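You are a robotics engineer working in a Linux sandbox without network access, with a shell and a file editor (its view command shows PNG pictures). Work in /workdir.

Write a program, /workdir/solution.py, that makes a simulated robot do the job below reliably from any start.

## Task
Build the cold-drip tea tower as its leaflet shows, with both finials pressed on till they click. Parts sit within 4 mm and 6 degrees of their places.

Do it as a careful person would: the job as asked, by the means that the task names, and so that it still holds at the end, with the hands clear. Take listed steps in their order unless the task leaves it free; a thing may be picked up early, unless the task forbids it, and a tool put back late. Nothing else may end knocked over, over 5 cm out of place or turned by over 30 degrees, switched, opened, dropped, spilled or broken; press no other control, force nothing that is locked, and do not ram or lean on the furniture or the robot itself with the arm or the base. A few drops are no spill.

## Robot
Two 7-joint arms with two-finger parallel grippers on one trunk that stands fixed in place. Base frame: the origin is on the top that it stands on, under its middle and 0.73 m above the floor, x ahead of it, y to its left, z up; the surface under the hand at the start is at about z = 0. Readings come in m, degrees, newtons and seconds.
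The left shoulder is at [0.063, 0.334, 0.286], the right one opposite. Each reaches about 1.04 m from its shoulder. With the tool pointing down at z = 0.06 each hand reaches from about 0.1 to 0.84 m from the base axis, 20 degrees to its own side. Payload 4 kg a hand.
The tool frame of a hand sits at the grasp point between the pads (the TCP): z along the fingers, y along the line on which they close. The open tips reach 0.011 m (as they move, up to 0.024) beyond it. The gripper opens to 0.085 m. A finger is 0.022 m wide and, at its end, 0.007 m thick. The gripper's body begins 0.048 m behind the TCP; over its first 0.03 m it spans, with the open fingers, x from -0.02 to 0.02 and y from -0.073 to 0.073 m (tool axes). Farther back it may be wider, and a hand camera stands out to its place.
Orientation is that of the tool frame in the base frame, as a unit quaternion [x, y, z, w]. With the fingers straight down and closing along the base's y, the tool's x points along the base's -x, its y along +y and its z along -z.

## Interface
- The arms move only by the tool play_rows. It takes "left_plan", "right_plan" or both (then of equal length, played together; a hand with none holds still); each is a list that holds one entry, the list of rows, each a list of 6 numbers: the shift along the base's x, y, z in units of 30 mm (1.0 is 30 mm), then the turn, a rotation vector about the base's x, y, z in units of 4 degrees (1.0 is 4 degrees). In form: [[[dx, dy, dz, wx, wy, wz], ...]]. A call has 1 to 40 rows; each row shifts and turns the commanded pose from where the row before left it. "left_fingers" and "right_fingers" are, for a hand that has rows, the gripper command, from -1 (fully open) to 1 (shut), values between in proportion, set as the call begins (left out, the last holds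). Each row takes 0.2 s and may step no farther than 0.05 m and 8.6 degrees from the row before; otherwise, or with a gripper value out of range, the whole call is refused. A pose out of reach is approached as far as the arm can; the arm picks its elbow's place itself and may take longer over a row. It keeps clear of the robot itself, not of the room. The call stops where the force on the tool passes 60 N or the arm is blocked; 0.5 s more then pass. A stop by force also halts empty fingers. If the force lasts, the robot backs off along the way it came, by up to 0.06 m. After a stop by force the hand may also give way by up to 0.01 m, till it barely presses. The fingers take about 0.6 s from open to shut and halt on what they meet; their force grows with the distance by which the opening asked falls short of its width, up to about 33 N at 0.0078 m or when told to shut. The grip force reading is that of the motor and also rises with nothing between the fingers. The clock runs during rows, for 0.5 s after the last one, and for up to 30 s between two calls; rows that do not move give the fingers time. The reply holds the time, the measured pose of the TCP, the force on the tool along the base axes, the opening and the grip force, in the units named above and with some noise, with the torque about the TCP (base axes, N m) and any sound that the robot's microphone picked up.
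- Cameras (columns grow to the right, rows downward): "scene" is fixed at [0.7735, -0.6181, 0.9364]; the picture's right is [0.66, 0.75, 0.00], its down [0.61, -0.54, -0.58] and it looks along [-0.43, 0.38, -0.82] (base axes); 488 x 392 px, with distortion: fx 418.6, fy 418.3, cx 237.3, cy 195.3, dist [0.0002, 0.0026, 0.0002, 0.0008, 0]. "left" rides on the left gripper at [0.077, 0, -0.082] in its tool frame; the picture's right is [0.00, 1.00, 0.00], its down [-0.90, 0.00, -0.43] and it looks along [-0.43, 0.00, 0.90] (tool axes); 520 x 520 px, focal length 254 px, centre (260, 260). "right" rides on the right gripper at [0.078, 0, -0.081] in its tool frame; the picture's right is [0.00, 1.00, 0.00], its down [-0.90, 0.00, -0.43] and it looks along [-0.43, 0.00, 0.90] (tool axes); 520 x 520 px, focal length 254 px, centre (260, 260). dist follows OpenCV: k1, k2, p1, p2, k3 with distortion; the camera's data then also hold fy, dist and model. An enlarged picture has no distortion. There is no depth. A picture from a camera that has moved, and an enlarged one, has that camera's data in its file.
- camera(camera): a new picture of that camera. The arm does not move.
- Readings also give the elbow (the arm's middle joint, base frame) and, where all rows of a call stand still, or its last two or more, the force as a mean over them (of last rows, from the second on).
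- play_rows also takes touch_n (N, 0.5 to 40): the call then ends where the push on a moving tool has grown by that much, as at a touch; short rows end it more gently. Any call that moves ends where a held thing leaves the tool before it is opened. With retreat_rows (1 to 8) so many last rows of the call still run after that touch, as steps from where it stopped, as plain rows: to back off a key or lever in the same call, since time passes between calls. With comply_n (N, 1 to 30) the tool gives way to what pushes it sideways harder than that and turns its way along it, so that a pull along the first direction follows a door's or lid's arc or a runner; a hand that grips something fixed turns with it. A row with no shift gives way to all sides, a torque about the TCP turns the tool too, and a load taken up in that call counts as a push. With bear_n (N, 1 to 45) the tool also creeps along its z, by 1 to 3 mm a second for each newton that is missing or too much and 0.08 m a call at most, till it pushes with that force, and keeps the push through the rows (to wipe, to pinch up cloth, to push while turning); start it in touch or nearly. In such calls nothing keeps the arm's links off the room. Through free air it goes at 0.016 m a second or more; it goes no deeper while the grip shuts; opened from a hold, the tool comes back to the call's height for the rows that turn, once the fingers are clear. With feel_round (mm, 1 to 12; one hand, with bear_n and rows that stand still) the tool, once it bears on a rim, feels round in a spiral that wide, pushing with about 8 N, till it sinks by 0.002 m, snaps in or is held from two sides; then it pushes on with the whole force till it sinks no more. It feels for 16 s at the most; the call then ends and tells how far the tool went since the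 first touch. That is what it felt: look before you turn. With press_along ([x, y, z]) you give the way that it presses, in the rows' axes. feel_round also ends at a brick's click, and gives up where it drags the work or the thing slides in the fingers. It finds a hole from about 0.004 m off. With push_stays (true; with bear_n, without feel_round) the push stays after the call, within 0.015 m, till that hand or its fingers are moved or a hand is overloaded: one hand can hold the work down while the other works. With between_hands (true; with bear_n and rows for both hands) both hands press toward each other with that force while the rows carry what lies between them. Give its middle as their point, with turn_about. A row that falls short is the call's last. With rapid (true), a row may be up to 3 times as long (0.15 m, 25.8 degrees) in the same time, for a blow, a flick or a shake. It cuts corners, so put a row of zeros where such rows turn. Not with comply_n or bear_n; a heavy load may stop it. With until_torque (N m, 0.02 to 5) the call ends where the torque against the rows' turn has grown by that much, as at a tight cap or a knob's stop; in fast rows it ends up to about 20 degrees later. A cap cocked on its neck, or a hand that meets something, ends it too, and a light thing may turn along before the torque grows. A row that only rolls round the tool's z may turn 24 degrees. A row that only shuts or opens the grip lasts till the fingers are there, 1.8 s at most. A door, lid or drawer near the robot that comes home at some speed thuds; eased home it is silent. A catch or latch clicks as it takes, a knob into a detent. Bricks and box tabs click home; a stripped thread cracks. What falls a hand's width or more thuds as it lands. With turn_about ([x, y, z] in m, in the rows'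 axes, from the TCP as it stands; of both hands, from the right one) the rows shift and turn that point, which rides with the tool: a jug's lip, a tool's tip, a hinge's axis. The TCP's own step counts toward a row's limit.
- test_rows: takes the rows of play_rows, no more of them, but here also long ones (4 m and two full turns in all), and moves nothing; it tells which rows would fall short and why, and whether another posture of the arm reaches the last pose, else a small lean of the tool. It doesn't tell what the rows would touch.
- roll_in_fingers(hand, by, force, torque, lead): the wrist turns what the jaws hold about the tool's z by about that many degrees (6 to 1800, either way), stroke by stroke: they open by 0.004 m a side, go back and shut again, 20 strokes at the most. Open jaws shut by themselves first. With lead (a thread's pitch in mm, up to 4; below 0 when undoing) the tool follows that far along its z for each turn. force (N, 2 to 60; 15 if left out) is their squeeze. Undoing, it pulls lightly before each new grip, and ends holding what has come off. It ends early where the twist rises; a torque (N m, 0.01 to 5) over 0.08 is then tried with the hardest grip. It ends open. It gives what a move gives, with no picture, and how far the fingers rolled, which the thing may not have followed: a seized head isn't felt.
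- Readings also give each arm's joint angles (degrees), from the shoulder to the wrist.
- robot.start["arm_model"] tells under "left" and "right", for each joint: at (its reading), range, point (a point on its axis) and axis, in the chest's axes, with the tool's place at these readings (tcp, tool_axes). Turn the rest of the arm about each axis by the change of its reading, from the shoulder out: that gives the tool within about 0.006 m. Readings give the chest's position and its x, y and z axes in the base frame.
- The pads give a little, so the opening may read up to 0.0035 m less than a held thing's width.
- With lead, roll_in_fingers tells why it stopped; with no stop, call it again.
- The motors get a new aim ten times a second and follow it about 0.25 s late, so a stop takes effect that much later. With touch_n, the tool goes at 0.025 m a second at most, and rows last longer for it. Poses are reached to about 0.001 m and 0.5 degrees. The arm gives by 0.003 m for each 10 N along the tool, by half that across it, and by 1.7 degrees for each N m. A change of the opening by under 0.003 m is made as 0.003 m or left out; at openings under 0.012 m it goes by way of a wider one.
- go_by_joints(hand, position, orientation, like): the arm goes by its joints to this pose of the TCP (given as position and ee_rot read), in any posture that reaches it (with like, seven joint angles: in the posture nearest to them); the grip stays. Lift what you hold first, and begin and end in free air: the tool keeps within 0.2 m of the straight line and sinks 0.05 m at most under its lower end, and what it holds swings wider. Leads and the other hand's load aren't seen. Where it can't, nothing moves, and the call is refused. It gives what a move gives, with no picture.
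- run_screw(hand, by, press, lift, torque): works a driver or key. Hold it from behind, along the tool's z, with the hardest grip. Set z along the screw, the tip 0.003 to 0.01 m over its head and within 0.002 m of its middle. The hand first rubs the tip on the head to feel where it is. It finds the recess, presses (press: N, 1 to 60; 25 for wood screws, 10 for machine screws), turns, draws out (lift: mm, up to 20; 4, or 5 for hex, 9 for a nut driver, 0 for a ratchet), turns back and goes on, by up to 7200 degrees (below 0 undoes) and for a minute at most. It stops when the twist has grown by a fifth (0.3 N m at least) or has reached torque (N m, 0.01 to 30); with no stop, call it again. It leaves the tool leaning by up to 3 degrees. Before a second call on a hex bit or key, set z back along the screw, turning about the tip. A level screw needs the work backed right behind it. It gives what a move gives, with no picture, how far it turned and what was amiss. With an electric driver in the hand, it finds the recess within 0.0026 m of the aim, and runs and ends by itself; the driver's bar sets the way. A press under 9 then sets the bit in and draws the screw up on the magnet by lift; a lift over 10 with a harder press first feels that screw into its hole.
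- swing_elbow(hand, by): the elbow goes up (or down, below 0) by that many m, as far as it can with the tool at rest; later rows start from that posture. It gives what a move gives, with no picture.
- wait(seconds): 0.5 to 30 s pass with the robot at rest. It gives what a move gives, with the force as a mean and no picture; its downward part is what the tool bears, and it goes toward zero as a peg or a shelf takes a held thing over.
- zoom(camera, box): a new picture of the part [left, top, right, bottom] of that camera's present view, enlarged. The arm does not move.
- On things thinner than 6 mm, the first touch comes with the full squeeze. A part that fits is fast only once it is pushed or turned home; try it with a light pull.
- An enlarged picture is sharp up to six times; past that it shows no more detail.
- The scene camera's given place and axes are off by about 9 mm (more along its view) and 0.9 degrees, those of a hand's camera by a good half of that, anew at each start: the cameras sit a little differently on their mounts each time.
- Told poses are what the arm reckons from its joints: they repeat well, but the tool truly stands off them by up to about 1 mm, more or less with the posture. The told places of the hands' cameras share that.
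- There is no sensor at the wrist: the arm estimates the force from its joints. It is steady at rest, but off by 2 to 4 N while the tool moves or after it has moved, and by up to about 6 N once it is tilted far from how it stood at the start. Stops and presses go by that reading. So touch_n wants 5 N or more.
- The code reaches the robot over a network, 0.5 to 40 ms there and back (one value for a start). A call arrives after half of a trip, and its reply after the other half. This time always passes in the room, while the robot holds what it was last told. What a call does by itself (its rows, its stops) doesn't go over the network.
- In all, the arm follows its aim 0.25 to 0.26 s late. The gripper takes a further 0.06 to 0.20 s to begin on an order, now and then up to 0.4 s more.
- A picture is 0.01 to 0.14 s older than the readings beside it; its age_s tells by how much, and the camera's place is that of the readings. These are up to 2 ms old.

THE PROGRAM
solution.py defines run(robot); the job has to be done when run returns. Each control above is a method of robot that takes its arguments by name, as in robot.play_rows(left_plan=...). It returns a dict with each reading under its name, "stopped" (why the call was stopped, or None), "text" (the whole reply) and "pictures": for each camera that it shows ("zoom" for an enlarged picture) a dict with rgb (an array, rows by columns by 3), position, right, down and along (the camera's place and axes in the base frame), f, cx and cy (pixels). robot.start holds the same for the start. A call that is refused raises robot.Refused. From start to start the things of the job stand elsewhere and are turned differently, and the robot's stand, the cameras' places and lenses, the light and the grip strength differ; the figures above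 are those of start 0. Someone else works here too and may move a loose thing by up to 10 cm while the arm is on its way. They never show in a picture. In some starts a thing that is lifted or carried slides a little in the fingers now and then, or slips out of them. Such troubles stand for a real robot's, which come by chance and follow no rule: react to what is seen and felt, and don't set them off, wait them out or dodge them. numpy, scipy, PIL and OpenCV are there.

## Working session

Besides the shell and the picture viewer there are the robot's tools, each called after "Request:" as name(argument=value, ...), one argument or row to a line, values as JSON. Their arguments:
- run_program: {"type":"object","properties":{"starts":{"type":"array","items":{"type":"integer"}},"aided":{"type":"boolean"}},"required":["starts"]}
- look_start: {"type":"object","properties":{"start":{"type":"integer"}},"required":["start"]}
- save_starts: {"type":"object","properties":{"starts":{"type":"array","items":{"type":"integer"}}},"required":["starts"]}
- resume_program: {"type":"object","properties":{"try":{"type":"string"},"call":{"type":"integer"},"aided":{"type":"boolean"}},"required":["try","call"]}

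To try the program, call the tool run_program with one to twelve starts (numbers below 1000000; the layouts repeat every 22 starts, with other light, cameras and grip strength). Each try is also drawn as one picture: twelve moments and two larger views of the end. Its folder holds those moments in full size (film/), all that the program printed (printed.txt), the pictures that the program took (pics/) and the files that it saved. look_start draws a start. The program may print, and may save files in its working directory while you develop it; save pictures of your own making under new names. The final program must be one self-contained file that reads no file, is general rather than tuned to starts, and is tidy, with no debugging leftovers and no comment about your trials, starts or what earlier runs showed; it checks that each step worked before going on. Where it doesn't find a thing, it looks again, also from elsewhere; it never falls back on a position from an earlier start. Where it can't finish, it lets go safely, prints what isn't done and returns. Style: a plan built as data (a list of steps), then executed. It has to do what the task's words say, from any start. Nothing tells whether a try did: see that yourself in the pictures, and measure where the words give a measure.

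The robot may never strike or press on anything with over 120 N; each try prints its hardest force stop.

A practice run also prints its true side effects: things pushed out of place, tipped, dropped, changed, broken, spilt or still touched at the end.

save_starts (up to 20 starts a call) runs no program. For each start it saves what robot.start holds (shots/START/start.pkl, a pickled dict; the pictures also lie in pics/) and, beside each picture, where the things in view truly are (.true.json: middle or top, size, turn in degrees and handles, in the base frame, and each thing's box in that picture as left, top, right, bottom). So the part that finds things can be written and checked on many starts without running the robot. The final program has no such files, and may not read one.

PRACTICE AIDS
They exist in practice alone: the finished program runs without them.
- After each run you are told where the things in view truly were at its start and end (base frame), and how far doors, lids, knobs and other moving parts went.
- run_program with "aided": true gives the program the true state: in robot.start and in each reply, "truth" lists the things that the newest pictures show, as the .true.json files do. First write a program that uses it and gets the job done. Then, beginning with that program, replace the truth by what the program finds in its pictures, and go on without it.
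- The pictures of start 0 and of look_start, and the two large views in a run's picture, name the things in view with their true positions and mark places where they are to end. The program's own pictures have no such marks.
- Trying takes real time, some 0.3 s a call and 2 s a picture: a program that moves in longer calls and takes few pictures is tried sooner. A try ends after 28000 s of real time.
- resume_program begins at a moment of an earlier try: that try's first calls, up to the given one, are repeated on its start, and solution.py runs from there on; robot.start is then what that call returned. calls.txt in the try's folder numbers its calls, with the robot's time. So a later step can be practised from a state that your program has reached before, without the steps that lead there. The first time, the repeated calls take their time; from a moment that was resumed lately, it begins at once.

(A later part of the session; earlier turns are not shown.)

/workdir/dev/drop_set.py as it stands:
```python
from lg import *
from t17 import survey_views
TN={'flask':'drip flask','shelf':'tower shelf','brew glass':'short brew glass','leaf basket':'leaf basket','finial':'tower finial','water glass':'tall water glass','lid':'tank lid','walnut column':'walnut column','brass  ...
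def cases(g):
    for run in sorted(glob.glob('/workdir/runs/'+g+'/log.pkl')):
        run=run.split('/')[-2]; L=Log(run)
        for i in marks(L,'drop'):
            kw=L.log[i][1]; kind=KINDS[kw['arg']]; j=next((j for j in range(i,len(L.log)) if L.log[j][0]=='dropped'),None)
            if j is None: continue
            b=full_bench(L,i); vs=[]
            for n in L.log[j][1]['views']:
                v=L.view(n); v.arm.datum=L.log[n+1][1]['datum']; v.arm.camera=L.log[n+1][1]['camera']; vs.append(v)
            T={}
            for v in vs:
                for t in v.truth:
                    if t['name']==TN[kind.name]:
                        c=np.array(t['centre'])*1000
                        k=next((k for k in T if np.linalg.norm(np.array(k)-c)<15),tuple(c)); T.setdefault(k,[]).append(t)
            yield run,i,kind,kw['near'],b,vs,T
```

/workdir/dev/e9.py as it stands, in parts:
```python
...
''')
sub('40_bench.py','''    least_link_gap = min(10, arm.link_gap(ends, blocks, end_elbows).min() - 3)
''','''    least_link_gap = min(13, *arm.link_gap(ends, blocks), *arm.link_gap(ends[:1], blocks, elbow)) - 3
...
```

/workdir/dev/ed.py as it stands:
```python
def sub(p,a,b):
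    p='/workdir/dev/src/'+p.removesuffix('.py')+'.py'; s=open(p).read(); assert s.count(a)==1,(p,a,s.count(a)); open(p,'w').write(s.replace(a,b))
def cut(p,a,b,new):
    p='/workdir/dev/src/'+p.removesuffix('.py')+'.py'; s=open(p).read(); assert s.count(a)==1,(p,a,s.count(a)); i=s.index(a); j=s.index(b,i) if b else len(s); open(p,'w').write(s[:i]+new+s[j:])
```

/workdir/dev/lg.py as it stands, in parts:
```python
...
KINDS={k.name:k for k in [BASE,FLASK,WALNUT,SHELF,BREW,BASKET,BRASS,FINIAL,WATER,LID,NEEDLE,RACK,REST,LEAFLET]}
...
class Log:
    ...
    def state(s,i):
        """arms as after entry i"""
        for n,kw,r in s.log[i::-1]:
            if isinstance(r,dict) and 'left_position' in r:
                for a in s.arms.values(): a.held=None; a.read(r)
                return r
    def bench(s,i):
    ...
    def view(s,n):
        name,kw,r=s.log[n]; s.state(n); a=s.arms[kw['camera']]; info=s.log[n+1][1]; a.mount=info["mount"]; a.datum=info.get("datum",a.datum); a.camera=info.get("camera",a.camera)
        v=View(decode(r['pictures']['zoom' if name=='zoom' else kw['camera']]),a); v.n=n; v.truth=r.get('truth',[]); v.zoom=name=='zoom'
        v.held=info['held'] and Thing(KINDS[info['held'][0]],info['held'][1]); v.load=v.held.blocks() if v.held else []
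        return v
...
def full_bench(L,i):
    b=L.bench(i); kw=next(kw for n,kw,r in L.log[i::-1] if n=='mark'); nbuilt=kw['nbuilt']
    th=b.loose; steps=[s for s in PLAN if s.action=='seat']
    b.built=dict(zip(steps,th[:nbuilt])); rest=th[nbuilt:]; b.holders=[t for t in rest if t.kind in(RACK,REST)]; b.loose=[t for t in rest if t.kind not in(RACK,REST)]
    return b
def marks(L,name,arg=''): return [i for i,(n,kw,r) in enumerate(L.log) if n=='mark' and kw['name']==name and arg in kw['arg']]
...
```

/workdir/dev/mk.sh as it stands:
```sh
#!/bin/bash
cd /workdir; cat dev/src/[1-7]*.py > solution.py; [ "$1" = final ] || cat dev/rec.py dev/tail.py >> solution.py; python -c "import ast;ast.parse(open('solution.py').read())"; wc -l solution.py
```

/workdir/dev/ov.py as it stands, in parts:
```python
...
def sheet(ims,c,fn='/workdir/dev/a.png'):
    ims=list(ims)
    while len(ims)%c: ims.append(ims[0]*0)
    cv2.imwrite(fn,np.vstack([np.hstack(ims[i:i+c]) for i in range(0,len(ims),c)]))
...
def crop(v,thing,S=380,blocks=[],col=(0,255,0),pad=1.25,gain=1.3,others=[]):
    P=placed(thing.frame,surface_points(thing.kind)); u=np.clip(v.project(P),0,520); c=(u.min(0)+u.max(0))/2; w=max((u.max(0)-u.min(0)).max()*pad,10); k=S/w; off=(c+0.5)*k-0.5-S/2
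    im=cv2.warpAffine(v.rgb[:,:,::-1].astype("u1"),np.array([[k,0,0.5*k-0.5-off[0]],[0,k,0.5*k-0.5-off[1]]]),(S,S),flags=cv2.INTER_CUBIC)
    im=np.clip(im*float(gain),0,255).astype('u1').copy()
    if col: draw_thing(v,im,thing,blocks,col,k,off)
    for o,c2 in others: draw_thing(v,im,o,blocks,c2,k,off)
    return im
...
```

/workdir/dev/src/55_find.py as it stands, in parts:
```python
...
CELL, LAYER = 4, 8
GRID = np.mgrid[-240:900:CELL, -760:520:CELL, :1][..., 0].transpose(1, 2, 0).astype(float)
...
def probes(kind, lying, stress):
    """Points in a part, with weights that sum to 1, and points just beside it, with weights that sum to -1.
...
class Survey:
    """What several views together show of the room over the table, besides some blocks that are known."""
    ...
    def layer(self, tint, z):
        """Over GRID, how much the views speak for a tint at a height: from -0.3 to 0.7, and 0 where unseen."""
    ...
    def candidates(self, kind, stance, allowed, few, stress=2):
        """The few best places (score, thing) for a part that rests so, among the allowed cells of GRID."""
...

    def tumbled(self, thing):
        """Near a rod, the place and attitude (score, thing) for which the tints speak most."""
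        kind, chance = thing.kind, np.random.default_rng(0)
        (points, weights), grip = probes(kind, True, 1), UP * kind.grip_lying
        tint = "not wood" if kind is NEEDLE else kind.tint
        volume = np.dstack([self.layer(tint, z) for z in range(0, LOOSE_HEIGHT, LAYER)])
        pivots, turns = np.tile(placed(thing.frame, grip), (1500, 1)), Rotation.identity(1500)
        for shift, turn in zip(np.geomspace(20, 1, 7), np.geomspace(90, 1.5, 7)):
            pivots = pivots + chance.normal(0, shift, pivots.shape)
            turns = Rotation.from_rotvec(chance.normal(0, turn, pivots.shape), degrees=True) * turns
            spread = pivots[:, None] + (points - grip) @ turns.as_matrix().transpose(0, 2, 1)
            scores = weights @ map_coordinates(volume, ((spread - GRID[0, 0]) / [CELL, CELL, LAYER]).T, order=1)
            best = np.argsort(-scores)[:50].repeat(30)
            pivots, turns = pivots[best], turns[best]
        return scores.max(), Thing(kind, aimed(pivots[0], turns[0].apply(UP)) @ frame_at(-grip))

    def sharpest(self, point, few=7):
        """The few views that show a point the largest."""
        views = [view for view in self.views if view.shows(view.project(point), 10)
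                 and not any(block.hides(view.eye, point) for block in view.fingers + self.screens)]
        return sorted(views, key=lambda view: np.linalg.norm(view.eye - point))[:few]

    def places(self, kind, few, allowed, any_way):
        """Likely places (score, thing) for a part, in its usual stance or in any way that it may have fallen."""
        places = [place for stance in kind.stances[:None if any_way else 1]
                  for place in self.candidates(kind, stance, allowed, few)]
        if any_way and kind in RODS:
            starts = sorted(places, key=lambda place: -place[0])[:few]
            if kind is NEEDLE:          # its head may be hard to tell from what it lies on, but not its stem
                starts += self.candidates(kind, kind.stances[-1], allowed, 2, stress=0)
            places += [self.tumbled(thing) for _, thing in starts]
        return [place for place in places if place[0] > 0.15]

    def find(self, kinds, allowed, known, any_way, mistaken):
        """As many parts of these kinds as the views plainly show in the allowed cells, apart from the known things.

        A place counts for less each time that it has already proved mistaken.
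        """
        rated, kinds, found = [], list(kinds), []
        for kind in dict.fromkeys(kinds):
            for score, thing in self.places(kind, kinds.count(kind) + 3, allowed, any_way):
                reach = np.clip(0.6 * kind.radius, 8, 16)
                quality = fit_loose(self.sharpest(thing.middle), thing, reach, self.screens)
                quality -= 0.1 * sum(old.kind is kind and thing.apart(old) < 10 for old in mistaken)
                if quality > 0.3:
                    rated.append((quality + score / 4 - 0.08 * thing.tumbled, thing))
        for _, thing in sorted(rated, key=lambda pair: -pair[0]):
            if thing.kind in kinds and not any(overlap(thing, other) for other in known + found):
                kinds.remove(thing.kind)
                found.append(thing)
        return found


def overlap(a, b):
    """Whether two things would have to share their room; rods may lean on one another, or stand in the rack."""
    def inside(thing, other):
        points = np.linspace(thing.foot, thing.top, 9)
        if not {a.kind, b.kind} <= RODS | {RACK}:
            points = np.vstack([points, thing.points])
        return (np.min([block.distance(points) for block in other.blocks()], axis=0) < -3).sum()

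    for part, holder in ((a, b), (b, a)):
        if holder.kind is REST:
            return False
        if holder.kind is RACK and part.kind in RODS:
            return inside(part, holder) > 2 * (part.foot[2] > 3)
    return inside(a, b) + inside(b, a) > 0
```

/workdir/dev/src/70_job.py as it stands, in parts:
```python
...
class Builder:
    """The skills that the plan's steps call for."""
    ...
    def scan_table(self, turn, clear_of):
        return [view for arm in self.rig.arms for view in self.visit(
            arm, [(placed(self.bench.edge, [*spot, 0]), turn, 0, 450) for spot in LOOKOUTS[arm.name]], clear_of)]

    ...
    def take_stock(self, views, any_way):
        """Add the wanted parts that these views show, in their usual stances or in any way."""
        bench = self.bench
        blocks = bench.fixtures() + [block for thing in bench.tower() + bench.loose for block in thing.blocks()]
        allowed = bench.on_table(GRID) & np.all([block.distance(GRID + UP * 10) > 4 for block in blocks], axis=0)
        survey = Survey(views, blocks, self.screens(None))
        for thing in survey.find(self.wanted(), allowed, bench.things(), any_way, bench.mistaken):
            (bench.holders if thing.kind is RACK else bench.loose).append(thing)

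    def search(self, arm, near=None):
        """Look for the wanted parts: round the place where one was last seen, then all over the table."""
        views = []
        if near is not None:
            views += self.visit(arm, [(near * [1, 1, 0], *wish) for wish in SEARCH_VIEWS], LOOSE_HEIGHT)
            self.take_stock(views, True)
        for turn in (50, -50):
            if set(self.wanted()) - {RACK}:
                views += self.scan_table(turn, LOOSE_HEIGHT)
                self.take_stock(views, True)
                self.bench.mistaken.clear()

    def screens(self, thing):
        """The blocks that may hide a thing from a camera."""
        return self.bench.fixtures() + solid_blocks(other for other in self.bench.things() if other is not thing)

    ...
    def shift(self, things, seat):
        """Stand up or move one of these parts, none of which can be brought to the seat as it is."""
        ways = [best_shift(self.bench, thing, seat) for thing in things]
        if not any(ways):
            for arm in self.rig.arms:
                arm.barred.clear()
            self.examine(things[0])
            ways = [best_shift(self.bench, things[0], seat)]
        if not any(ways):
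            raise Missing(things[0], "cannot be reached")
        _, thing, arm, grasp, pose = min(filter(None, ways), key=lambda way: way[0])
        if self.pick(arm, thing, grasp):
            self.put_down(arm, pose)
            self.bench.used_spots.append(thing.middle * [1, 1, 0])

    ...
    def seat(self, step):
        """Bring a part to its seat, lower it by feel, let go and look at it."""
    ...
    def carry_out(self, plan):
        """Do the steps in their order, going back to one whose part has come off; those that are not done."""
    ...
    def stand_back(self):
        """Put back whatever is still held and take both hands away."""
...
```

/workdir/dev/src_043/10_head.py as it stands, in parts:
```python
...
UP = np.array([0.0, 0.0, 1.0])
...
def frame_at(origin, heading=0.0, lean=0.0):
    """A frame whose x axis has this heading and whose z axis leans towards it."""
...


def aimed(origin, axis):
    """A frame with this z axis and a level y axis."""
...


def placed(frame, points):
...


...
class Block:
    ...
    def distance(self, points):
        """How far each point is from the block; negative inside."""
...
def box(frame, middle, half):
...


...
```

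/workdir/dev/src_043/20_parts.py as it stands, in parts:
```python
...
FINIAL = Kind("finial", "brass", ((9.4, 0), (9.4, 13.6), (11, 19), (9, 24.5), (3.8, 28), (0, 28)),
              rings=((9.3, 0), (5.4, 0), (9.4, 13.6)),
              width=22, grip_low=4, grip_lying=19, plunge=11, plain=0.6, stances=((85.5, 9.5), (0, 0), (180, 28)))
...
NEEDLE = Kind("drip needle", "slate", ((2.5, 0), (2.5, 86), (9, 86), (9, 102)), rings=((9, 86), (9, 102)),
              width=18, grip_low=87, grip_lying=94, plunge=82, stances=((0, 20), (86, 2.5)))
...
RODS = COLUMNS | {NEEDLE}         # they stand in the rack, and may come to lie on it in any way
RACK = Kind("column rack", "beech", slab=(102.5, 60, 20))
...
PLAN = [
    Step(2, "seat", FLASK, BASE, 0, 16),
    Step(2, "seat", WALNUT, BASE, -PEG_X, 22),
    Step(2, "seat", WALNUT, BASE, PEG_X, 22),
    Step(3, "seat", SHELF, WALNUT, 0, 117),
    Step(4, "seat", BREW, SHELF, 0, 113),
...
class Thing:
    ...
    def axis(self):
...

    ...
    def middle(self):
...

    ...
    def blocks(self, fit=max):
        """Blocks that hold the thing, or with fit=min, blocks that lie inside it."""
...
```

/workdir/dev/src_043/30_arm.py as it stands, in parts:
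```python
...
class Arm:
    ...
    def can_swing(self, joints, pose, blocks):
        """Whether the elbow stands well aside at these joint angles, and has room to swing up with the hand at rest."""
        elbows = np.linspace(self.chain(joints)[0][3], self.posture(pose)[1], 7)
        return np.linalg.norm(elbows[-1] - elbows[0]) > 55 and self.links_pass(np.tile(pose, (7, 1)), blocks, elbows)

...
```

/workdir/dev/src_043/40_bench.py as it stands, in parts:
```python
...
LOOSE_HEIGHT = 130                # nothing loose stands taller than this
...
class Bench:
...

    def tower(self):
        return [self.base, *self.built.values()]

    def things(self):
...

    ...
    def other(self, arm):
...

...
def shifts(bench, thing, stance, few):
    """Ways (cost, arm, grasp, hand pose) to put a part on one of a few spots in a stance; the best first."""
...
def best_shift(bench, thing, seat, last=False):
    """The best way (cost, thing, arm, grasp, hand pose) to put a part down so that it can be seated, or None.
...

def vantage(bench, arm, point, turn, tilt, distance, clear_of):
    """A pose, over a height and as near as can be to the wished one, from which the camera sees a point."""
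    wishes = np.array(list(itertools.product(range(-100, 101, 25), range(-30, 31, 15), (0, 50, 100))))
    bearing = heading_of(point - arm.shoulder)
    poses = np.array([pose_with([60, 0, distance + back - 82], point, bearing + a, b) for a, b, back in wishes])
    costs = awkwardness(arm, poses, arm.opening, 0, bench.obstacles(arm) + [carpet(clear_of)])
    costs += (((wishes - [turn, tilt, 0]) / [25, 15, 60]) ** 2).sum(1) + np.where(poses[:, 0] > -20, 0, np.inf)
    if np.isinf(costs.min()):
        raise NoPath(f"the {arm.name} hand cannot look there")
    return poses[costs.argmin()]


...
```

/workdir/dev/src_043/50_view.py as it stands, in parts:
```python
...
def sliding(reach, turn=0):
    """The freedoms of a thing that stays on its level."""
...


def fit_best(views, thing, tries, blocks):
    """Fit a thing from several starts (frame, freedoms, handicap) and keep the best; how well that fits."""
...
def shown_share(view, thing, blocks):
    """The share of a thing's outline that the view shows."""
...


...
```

View /workdir/dev/a.png

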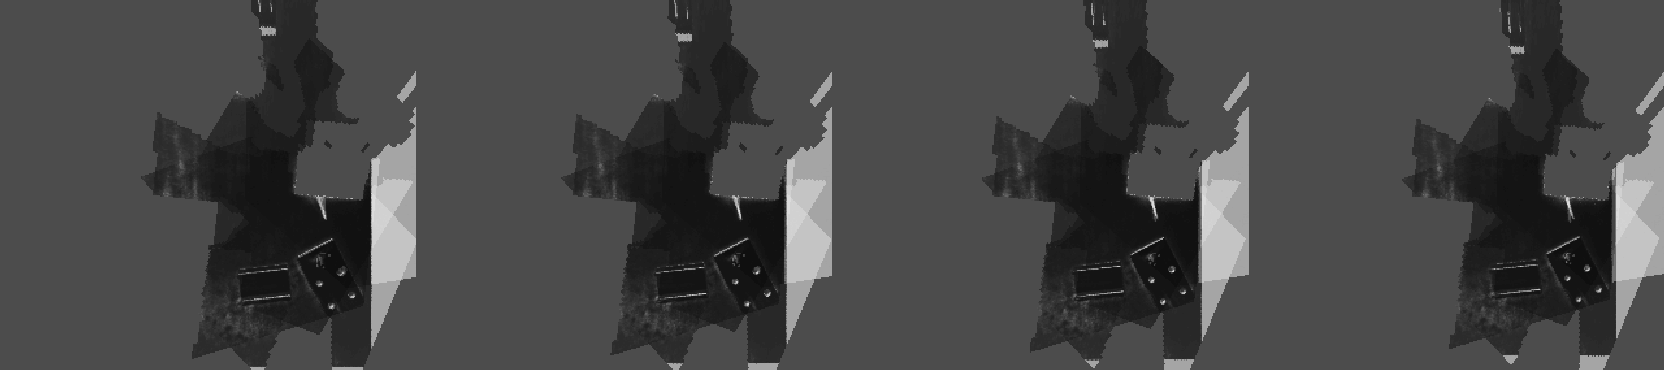

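```bash
cd /workdir/dev; cat > e2.py <<'EOF'
from ed import *
F='55_find'
cut(F,'    def tumbled(self, thing):','    def sharpest(','''    def tumbled(self, thing, known):
        """Near a rod, the place and attitude (score, thing) for which the tints and the known things speak most."""
        kind, chance = thing.kind, np.random.default_rng(0)
        (points, weights), grip = probes(kind, True, 1), UP * kind.grip_lying
        points = np.vstack([points, np.linspace(0, UP * kind.height, 8)])
        near = [other for other in known if np.linalg.norm(other.middle - thing.middle) < other.kind.radius + 150]
        tint = "not wood" if kind is NEEDLE else kind.tint
        volume = np.dstack([self.layer(tint, z) for z in range(0, LOOSE_HEIGHT, LAYER)])
        pivots, turns = np.tile(placed(thing.frame, grip), (1500, 1)), Rotation.identity(1500)
        for shift, turn in zip(np.geomspace(20, 1, 7), np.geomspace(90, 1.5, 7)):
            pivots = pivots + chance.normal(0, shift, pivots.shape)
            turns = Rotation.from_rotvec(chance.normal(0, turn, pivots.shape), degrees=True) * turns
            spread = pivots[:, None] + (points - grip) @ turns.as_matrix().transpose(0, 2, 1)
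            votes = map_coordinates(volume, ((spread[:, :-8] - GRID[0, 0]) / [CELL, CELL, LAYER]).T, order=1)
            scores = weights @ votes - unrest(spread[:, -8:], near)
            best = np.argsort(-scores)[:50].repeat(30)
            pivots, turns = pivots[best], turns[best]
        return scores.max(), Thing(kind, aimed(pivots[0], turns[0].apply(UP)) @ frame_at(-grip))

''')
sub(F,'''    def places(self, kind, few, allowed, any_way):''','''    def places(self, kind, few, allowed, known, any_way):''')
sub(F,'''self.tumbled(thing) for''','''self.tumbled(thing, known) for''')
sub(F,'''kinds.count(kind) + 3, allowed, any_way)''','''kinds.count(kind) + 3, allowed, known, any_way)''')
sub(F,'''def overlap(a, b):''','''def unrest(lines, known):
    """A handicap for rods, given as points along them, that would hover or cut into something.

    A rod rests with both its halves on the table or on known things, unless it is stuck in the rack.
    """
    def gaps(things):
        return np.min([lines[..., 2]] + [block.distance(lines) for thing in things for block in thing.blocks()], axis=0)

    racks, others = gaps(t for t in known if t.kind is RACK), gaps(t for t in known if t.kind is not RACK)
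    hover = np.maximum(np.minimum(racks, others).reshape(len(lines), 2, -1).min(2) - 14, 0).sum(1)
    return 0.01 * (hover * ((racks > 0) | (lines[..., 2] < 3)).all(1) - np.minimum(others.min(1), 0))


def overlap(a, b):''')
sub('40_bench','''    def tower(self):''','''    def floor(self):
        """A flat block for where the floor shows beyond the table's front edge."""
        return box(self.edge, [0, 1995, 0], (3000, 2000, 0))

    def tower(self):''')
sub('70_job','''        survey = Survey(views, blocks, self.screens(None))''','''        survey = Survey(views, blocks + [bench.floor()], self.screens(None))''')
EOF
python e2.py; cat > t70.py <<'EOF'
from lg import *
L=Log('043_start285'); b=full_bench(L,1463); vs=[L.view(n) for n in (1465,1468,1471,1474)]
B=Builder.__new__(Builder); B.bench=b; B.rig=type('R',(),dict(arms=b.arms)); n=len(b.loose)
f0=fit_loose
def spy(views,thing,*a,**k):
    m=thing.middle; ax=thing.axis; q=f0(views,thing,*a,**k); print('   cand',thing.kind.name,m.round(0),ax.round(2),'->',thing.middle.round(0),thing.axis.round(2),'q %.2f'%q); return q
Survey.find.__globals__['fit_loose']=spy
t=time.time(); B.take_stock(vs,True); print(time.time()-t,[(x.middle.round(),x.axis.round(2)) for x in b.loose[n:]])
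sheet([crop(v,b.loose[-1],S=380,gain=1.1,pad=1.5) for v in vs],4)
EOF
python t70.py
```

```text
   cand drip needle [664. 255.  42.] [ 0.65 -0.01 -0.76] -> [655. 253.  50.] [-0.65  0.03  0.76] q 0.24
   cand drip needle [411. 232.  10.] [-0.95 -0.28  0.11] -> [418. 234.  28.] [ 0.87  0.3  -0.38] q 0.55
   cand drip needle [512. 206.  17.] [ 0.4  -0.92  0.01] -> [508. 211.  14.] [-0.43  0.9  -0.1 ] q 0.34
7.341700077056885 [(array([418., 234.,  28.]), array([ 0.87,  0.3 , -0.38]))]
```

View /workdir/dev/a.png

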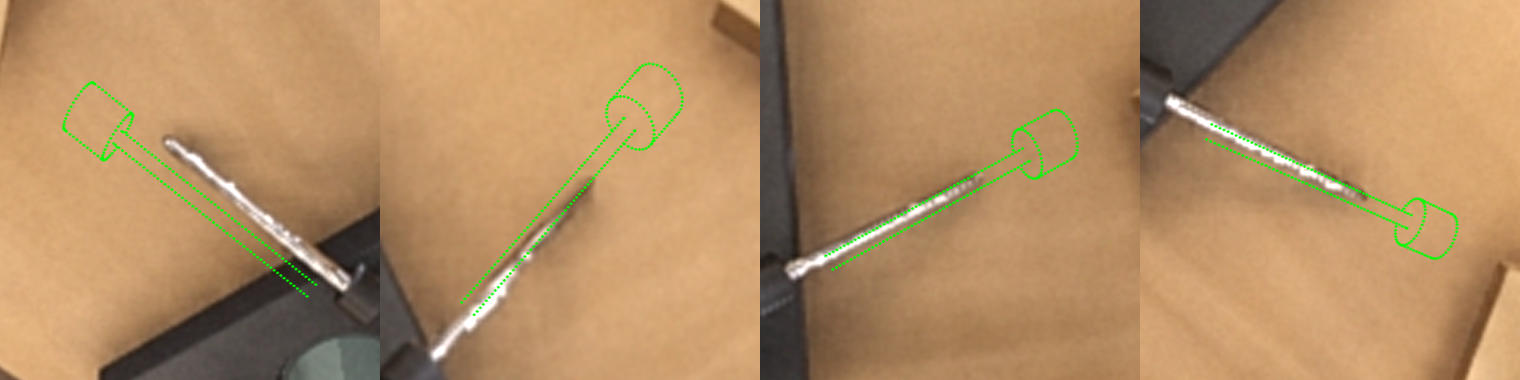

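```bash
cd /workdir/dev; cat > e3.py <<'EOF'
from ed import *
F='55_find'
sub(F,'def tumbled(self, thing, known):','def tumbled(self, thing, known, stress):')
sub(F,'probes(kind, True, 1), UP','probes(kind, True, stress), UP')
cut(F,'''            starts = sorted(places, key''','''        return [place for place in places if''','''            likeliest = sorted(places, key=lambda place: -place[0])[:few]
            places += [self.tumbled(thing, known, 1) for _, thing in likeliest]
        if any_way and kind is NEEDLE:          # its head may be hard to tell from what it lies on, but not its stem
            stems = self.candidates(kind, kind.stances[-1], allowed, 2, stress=0)
            places += [self.tumbled(thing, known, 0) for _, thing in stems]
''')
EOF
python e3.py; python t70.py
```

```text
   cand drip needle [664. 255.  42.] [ 0.65 -0.01 -0.76] -> [655. 253.  50.] [-0.65  0.03  0.76] q 0.24
   cand drip needle [386. 223.  20.] [-0.91 -0.29  0.29] -> [388. 224.  19.] [-0.9  -0.27  0.33] q 0.62
   cand drip needle [511. 207.  22.] [ 0.42 -0.9   0.11] -> [508. 211.  14.] [-0.43  0.9  -0.09] q 0.34
7.542459487915039 [(array([388., 224.,  19.]), array([-0.9 , -0.27,  0.33]))]
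```

View /workdir/dev/a.png

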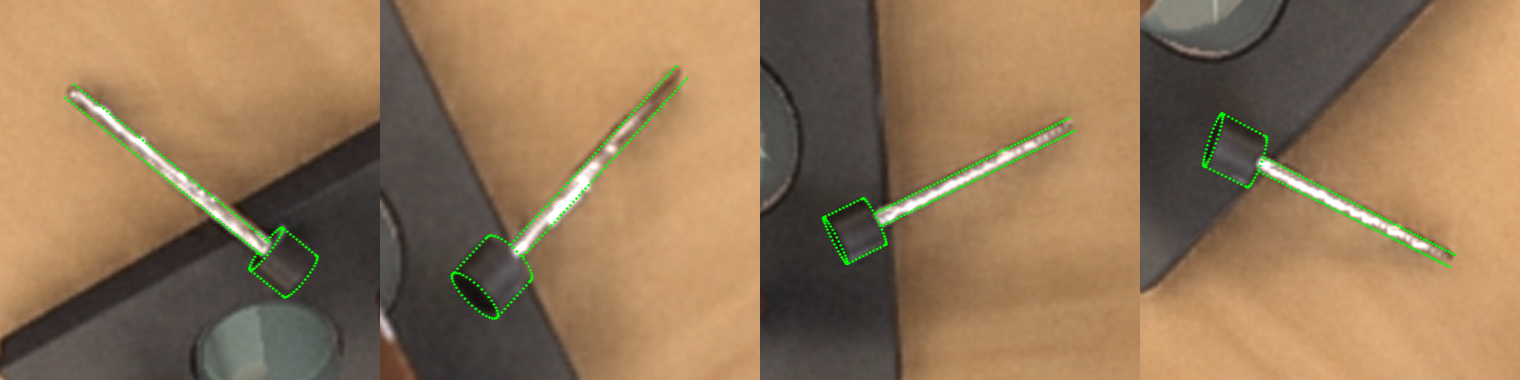

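```bash
cd /workdir/dev; cat > e4.py <<'EOF'
from ed import *
F='70_job'
sub(F,'''    def search(self, arm, near=None):''','''    def review(self, views):
        """Put right the places of the loose parts that these views take in; forget those that are gone from them."""
        for thing in list(self.bench.loose):
            blocks = self.screens(thing)
            showing = [view for view in views
                       if np.linalg.norm(view.eye - thing.middle) < 500 and shown_share(view, thing, blocks) > 0.6]
            tries = [(thing.frame, sliding(reach), 0) for reach in (2, 6)]
            if len(showing) > 1 and fit_best(showing, thing, tries, blocks) < 0.38:
                self.bench.loose.remove(thing)

    def search(self, arm, near=None):''')
sub(F,'''SEARCH_VIEWS], LOOSE_HEIGHT)
            self.take_stock(views, True)''','''SEARCH_VIEWS], LOOSE_HEIGHT)
            self.review(views)
            self.take_stock(views, True)''')
sub(F,'''                views += self.scan_table(turn, LOOSE_HEIGHT)
                self.take_stock(views, True)''','''                views += self.scan_table(turn, LOOSE_HEIGHT)
                self.review(views)
                self.take_stock(views, True)''')
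sub(F,'''            ways = [best_shift(self.bench, things[0], seat)]
''','''            ways = [best_shift(self.bench, things[0], seat) or way_aside(self.bench, things[0])]
''')
sub(F,'''        """Stand up or move one of these parts, none of which can be brought to the seat as it is."""''',
'''        """Stand up or move one of these parts, none of which can be seated from where it is, or make room round it."""''')
sub('40_bench','''def vantage(''','''def way_aside(bench, thing):
    """The best way (cost, neighbour, arm, grasp, hand pose) to move a loose neighbour away from a part, or None."""
    gaps = {other: min(block.distance(thing.points).min() for block in other.blocks())
            for other in bench.loose if other is not thing and other.points[:, 2].min() < 3}
    for other in sorted(gaps, key=gaps.get):
        stance = min(other.kind.stances, key=lambda stance: (abs(stance[0] - other.lean), stance[1]))
        for cost, *way in shifts(bench, other, stance, 30) if gaps[other] < 60 else []:
            return cost, other, *way
    return None


def vantage(''')
sub('55_find','''axis=0) < -3).sum()''','''axis=0) < -depth).sum()''')
sub('55_find','''    def inside(thing, other):
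''','''    depth = 3 if a.kind is b.kind or {a.kind, b.kind} <= RODS | {RACK} else 6

    def inside(thing, other):
''')
sub('30_arm','elbows[0]) > 55','elbows[0]) > 62')
EOF
python e4.py; cat > t72.py <<'EOF'
from lg import *
L=Log('043_start299')
for i in marks(L,'search')[1:5]:
    j=next((j for j in range(i+1,len(L.log)) if L.log[j][0]=='mark'),len(L.log))
    ns=[kw['n'] for n,kw,r in L.log[i:j] if n=='view'][:4]
    b=full_bench(L,i); vs=[L.view(n) for n in ns]
    B=Builder.__new__(Builder); B.bench=b; B.rig=type('R',(),dict(arms=b.arms))
    old={t:t.middle for t in b.loose}; t0=time.time()
    B.review(vs); print(i,'gone',[t.kind.name for t in old if t not in b.loose],'moved',[(t.kind.name,(t.middle-old[t]).round(1)[:2].tolist()) for t in b.loose])
    B.take_stock(vs,True); print('   new',[(t.kind.name,t.middle.round(),round(t.lean)) for t in b.loose if t not in old],time.time()-t0)
fin=next(t for t in b.loose if t.kind is FINIAL); seat=b.seat(PLAN[11])
L.state(i); t0=time.time(); w=best_shift(b,fin,seat); print(w and (w[0],w[2].name,w[3],w[4]),time.time()-t0)
w=way_aside(b,fin); print(w and (w[0],w[1].kind.name,w[2].name,w[3],w[4]),time.time()-t0)
EOF
python t72.py
```

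```text
622 gone [] moved [('lid', [0.0, 0.0]), ('finial', [0.0, 0.0]), ('finial', [0.0, 0.0]), ('drip needle', [2.4, -6.2]), ('water glass', [0.0, 0.0])]
   new [('shelf', array([576.,  70.,  21.]), 0)] 3.3233933448791504
748 gone ['lid'] moved [('finial', [1.0, 0.4]), ('drip needle', [0.0, 0.0]), ('water glass', [0.5, 0.6])]
   new [('finial', array([152., 227.,  11.]), 86), ('lid', array([131., 184.,   9.]), 0)] 3.0695157051086426
882 gone [] moved [('lid', [-3.7, -7.0]), ('drip needle', [1.1, -0.7]), ('water glass', [0.0, 0.0])]
   new [('finial', array([364., 311.,  11.]), 86), ('finial', array([159., 223.,  11.]), 86)] 3.0603628158569336
1223 gone ['lid'] moved [('drip needle', [0.0, 0.0]), ('water glass', [-0.1, -0.0])]
   new [('finial', array([152., 227.,  11.]), 86), ('lid', array([131., 184.,   9.]), 0)] 2.9594321250915527
(np.float64(16.341576098109876), 'right', array([160.13, 233.54,  28.46,  50.95,  30.  ]), array([265.32, 271.52,  25.91,  30.  , -55.21])) 5.805691242218018
(np.float64(5.253556697503311), 'lid', 'right', array([130.94, 184.19,  26.48,  45.  ,   0.  ]), array([280.  , 280.  ,  26.48,  60.  ,   0.  ])) 6.69683051109314
```

```bash
cd /workdir/dev; cat > e5.py <<'EOF'
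from ed import *
F='70_job'
sub(F,'''            tries = [(thing.frame, sliding(reach), 0) for reach in (2, 6)]
            if len(showing) > 1 and fit_best(showing, thing, tries, blocks) < 0.38:
''','''            tries = [(thing.frame, sliding(2), 0), (thing.frame, sliding(6), 0.1)]
            least = 0.37 if thing.kind.tint == "glass" else 0.45
            if len(showing) > 1 and fit_best(showing, thing, tries, blocks) < least:
''')
EOF
python e5.py; python t72.py; python res.py 043_start285 1463 2>&1; python lg.py 043*285* 1462 1464
```

```text
622 gone ['drip needle'] moved [('lid', [0.0, 0.0]), ('finial', [0.0, 0.0]), ('finial', [0.0, 0.0]), ('water glass', [0.0, 0.0])]
   new [('shelf', array([576.,  70.,  21.]), 0)] 8.932761430740356
748 gone ['lid'] moved [('finial', [1.0, 0.4]), ('drip needle', [0.0, 0.0]), ('water glass', [0.6, 0.7])]
   new [('finial', array([152., 227.,  11.]), 86), ('lid', array([131., 184.,   9.]), 0)] 2.9425435066223145
882 gone ['lid'] moved [('drip needle', [1.1, -0.7]), ('water glass', [0.0, 0.0])]
   new [('lid', array([132., 185.,   9.]), 0), ('finial', array([364., 311.,  11.]), 86), ('finial', array([157., 226.,  11.]), 86)] 3.152118682861328
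1223 gone ['lid'] moved [('drip needle', [0.0, 0.0]), ('water glass', [-0.1, -0.0])]
   new [('finial', array([152., 227.,  11.]), 86), ('lid', array([131., 184.,   9.]), 0)] 2.6391329765319824
(np.float64(16.341576098109876), 'right', array([160.13, 233.54,  28.46,  50.95,  30.  ]), array([265.32, 271.52,  25.91,  30.  , -55.21])) 5.219546318054199
(np.float64(5.253556697503311), 'lid', 'right', array([130.94, 184.19,  26.48,  45.  ,   0.  ]), array([280.  , 280.  ,  26.48,  60.  ,   0.  ])) 6.176092147827148
2245 solution.py
call 545 978.0
1462 ## recover the drip needle is not where it was
1463 ## search 
```

```bash
cd /workdir/dev; python - <<'EOF'
from ed import *
sub('70_job','''0.37 if thing.kind.tint == "glass" else 0.45''','''0.37 if thing.kind.tint == "glass" or thing.kind is NEEDLE else 0.45''')
EOF
cat > h285.py <<'EOF'
def _go(B,plan):
    B.search(B.rig.arms[1], np.array([404.,236,300]))
    print('left',[str(s) for s in B.carry_out(plan[:2])]); B.stand_back()
EOF
python res.py 043_start285 1463 h285.py; (nohup python t38.py '02[4-8]*' > new38a.txt 2>&1 &)
```

```text
2245 solution.py
call 545 978.0
```

Request:
resume_program(
  try="043_start285",
  call=545,
  aided=true,
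)

```text
start 285: the program ran to its end; ended at 1242 s after 107 calls; force stops 0; side effects: none; picture: runs/044_start285/film.png
truly, at the start (base frame, m): tower base middle [0.302, 0.25, 0.02], turned -95.0 degrees; drip flask middle [0.139, 0.251, 0.04], turned 73.0 degrees; walnut column middle [0.651, 0.316, 0.067], turned -153.0 degrees; brass column middle [0.683, 0.253, 0.059], turned -153.0 degrees; tower shelf middle [0.625, 0.097, 0.021], turned -174.0 degrees; walnut column middle [0.585, 0.281, 0.067], turned -153.0 degrees; brass column middle [0.617, 0.219, 0.059], turned -153.0 degrees; tower shelf middle [0.635, 0.008, 0.021], turned -174.0 degrees; short brew glass middle [0.099, 0.056, 0.032], turned -67.0 degrees; leaf basket middle [0.279, -0.044, 0.024], turned -105.0 degrees; tall water glass middle [0.166, 0.155, 0.044], turned 44.0 degrees; tank lid middle [0.376, -0.024, 0.009], turned 156.0 degrees; drip needle middle [0.543, 0.22, 0.071], turned -153.0 degrees; tower finial middle [0.429, 0.267, 0.011], turned 74.0 degrees; tower finial middle [-0.048, 0.277, 0.011], turned -108.0 degrees; leaflet middle [0.581, -0.234, 0.133], turned 171.0 degrees
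truly, at the end (base frame, m): tower base middle [0.302, 0.25, 0.02], turned -95.0 degrees; drip flask middle [0.302, 0.25, 0.056], turned 68.0 degrees; walnut column middle [0.296, 0.191, 0.083], turned 67.0 degrees; brass column middle [0.307, 0.31, 0.18], turned 112.0 degrees; tower shelf middle [0.301, 0.25, 0.217], turned -96.0 degrees; walnut column middle [0.307, 0.31, 0.083], turned 82.0 degrees; brass column middle [0.296, 0.19, 0.18], turned 127.0 degrees; tower shelf middle [0.302, 0.251, 0.122], turned -95.0 degrees; short brew glass middle [0.301, 0.252, 0.145], turned 180.0 degrees; leaf basket middle [0.302, 0.251, 0.163], turned -21.0 degrees; tall water glass middle [0.302, 0.249, 0.252], turned 38.0 degrees; tank lid middle [0.301, 0.25, 0.299], turned 134.0 degrees; drip needle middle [0.301, 0.25, 0.277], turned 121.0 degrees; tower finial middle [0.296, 0.19, 0.236], turned -93.0 degrees; tower finial middle [0.307, 0.31, 0.236], turned 132.0 degrees; leaflet middle [0.581, -0.234, 0.133], turned 171.0 degrees
panel 8: seat the drip needle: the drip needle cannot be reached
left []
t 1241.7 real 275
```

```bash
cd /workdir/dev; python lg.py 044*285* 2>&1 | grep -v "   fit" | cut -c1-170 | grep -n "##\|!!\|fingers': 1.0" | head -40
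```

```text
1:0 ## search 
10:34 ## seat panel 8: seat the drip needle
11:35 ## shift 
12:36 ## pick 
16:45 ## shift 
17:46 ## pick 
20:57 ## shift 
21:58 ## pick 
24:66 ## shift 
34:85 ## pick 
37:93 ## shift 
38:94 ## pick 
41:102 ## shift 
42:103 ## pick 
45:114 ## shift 
46:115 ## pick 
49:126 ## shift 
57:146 !! {'text': 'the drip needle cannot be reached', 'where': ['seat', 'fetch', 'shift']}
58:147 ## recover the drip needle cannot be reached
59:148 ## search 
71:185 ## seat panel 8: seat the drip needle
72:186 ## shift 
73:187 ## pick 
76:195 ## shift 
77:196 ## pick 
80:204 ## shift 
81:205 ## pick 
84:216 ## shift 
85:217 ## pick 
88:228 ## shift 
96:245 ## pick 
99:253 ## shift 
100:254 ## pick 
109:275 play l 1 {'fingers': 1.0} t1175 [358.  215.6  54.1  18.1  32. ] o17.5 f [ 2. -1. -2.] q3 7  
111:277 ## put_down 
113:279 ## lower 
115:281 ## let_go 
118:284 ## pick 
128:301 play l 1 {'fingers': 1.0} t1206 [404.7  29.4  24.   56.8 -57.9] o17.9 f [ 1. -1. -1.] q3 2  
130:303 ## line_up 
```

```bash
cd /workdir/dev; cat > t73.py <<'EOF'
from lg import *
from drop_set import TN
L=Log(sys.argv[1]); a,b=map(int,sys.argv[2:4]); last=None
for i,(n,kw,r) in list(enumerate(L.log))[a:b]:
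    if n=='fit' and L.log[i+1][0]!='fit':
        th=Thing(KINDS[kw['kinds'][0]],kw['after'][0]); j=max(j for j in range(i) if L.log[j][0] in('zoom','camera')); T=[t for t in L.log[j][2].get('truth',[]) if t['name']==TN.get(th.kind.name)]
        print(i,'pic',j,th.kind.name,'q %.2f'%kw['q'],th.middle.round(1),th.axis.round(2),[(t['centre'],t['tilt']) for t in T])
EOF
python t73.py 044_start285 0 305; python t44.py 044_start285 38 48 60 96 105 117
```

```text
33 pic 11 drip needle q 0.39 [509.1 211.3   4.1] [-0.4   0.9  -0.15] [([0.387, 0.225, 0.019], 71)]
44 pic 39 drip needle q 0.71 [392.5 225.4  24.8] [-0.94 -0.27  0.22] [([0.387, 0.225, 0.019], 71)]
56 pic 48 drip needle q 0.75 [373.4 219.7  -2.6] [ 0.87  0.29 -0.41] [([0.387, 0.225, 0.019], 71)]
65 pic 60 drip needle q 0.77 [378.1 221.4   8.9] [-0.88 -0.25  0.4 ] [([0.387, 0.225, 0.019], 71)]
84 pic 79 drip needle q 0.60 [384.8 224.4  11.2] [-0.9  -0.29  0.33] [([0.387, 0.225, 0.019], 71)]
92 pic 87 drip needle q 0.76 [380.5 221.6   8.3] [-0.88 -0.25  0.4 ] [([0.387, 0.225, 0.019], 71)]
101 pic 96 drip needle q 0.66 [390.8 224.6  23.3] [-0.94 -0.27  0.21] [([0.387, 0.225, 0.019], 71)]
113 pic 105 drip needle q 0.64 [373.4 219.7   5.5] [ 0.92  0.33 -0.22] [([0.387, 0.225, 0.019], 71)]
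125 pic 117 drip needle q 0.81 [329.1 204.6   1.7] [-0.95 -0.32 -0.01] [([0.387, 0.225, 0.019], 71)]
145 pic 137 drip needle q 0.55 [329.4 201.   12.7] [-0.97 -0.24 -0.05] [([0.387, 0.225, 0.019], 71)]
184 pic 162 drip needle q 0.44 [-119.5   47.8   10.2] [-0.27 -0.95 -0.16] [([0.387, 0.225, 0.019], 71)]
194 pic 189 drip needle q 0.74 [381.2 221.6   9.6] [-0.88 -0.26  0.39] [([0.387, 0.225, 0.019], 71)]
203 pic 198 drip needle q 0.70 [391.8 225.2  24.2] [-0.94 -0.27  0.23] [([0.387, 0.225, 0.019], 71)]
215 pic 207 drip needle q 0.71 [382.5 223.6  -4.8] [ 0.91  0.32 -0.25] [([0.387, 0.225, 0.019], 71)]
227 pic 219 drip needle q 0.75 [378.1 221.1   8.4] [-0.89 -0.25  0.39] [([0.387, 0.225, 0.019], 71)]
244 pic 239 drip needle q 0.65 [386.2 224.7  15.4] [-0.87 -0.28  0.41] [([0.387, 0.225, 0.019], 71)]
252 pic 247 drip needle q 0.70 [392.6 225.3  24.4] [-0.93 -0.27  0.23] [([0.387, 0.225, 0.019], 71)]
264 pic 256 drip needle q 0.73 [390.5 225.9  23.4] [-0.93 -0.29  0.24] [([0.387, 0.225, 0.019], 71)]
268 pic 266 drip needle q 0.72 [390.7 226.   22.2] [-0.92 -0.29  0.27] [([0.387, 0.225, 0.019], 71)]
273 pic 271 drip needle q 0.69 [389.9 225.8  21.7] [-0.92 -0.29  0.27] [([0.387, 0.225, 0.019], 71)]
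290 pic 287 drip needle q 0.43 [433.   71.7   6.1] [0.44 0.9  0.07] [([0.438, 0.082, 0.006], 86)]
294 pic 292 drip needle q 0.70 [438.1  79.4   6.1] [-0.56 -0.83  0.07] [([0.438, 0.082, 0.006], 86)]
299 pic 297 drip needle q 0.69 [437.7  79.8   6.1] [-0.54 -0.84  0.07] [([0.438, 0.082, 0.006], 86)]Traceback (most recent call last):
  File "/workdir/dev/t44.py", line 5, in <module>
    v=L.view(n); im=np.ascontiguousarray(np.clip(v.rgb[:,:,::-1]*1.25,0,255).astype(np.uint8)); k=480/im.shape[0]; im=cv2.resize(im,(480,480),interpolation=cv2.INTER_CUBIC)
  File "/workdir/dev/lg.py", line 24, in view
    name,kw,r=s.log[n]; s.state(n); a=s.arms[kw['camera']]; info=s.log[n+1][1]; a.mount=info["mount"]; a.datum=info.get("datum",a.datum); a.camera=info.get("camera",a.camera)
                                             ~~^^^^^^^^^^
KeyError: 'camera'
```

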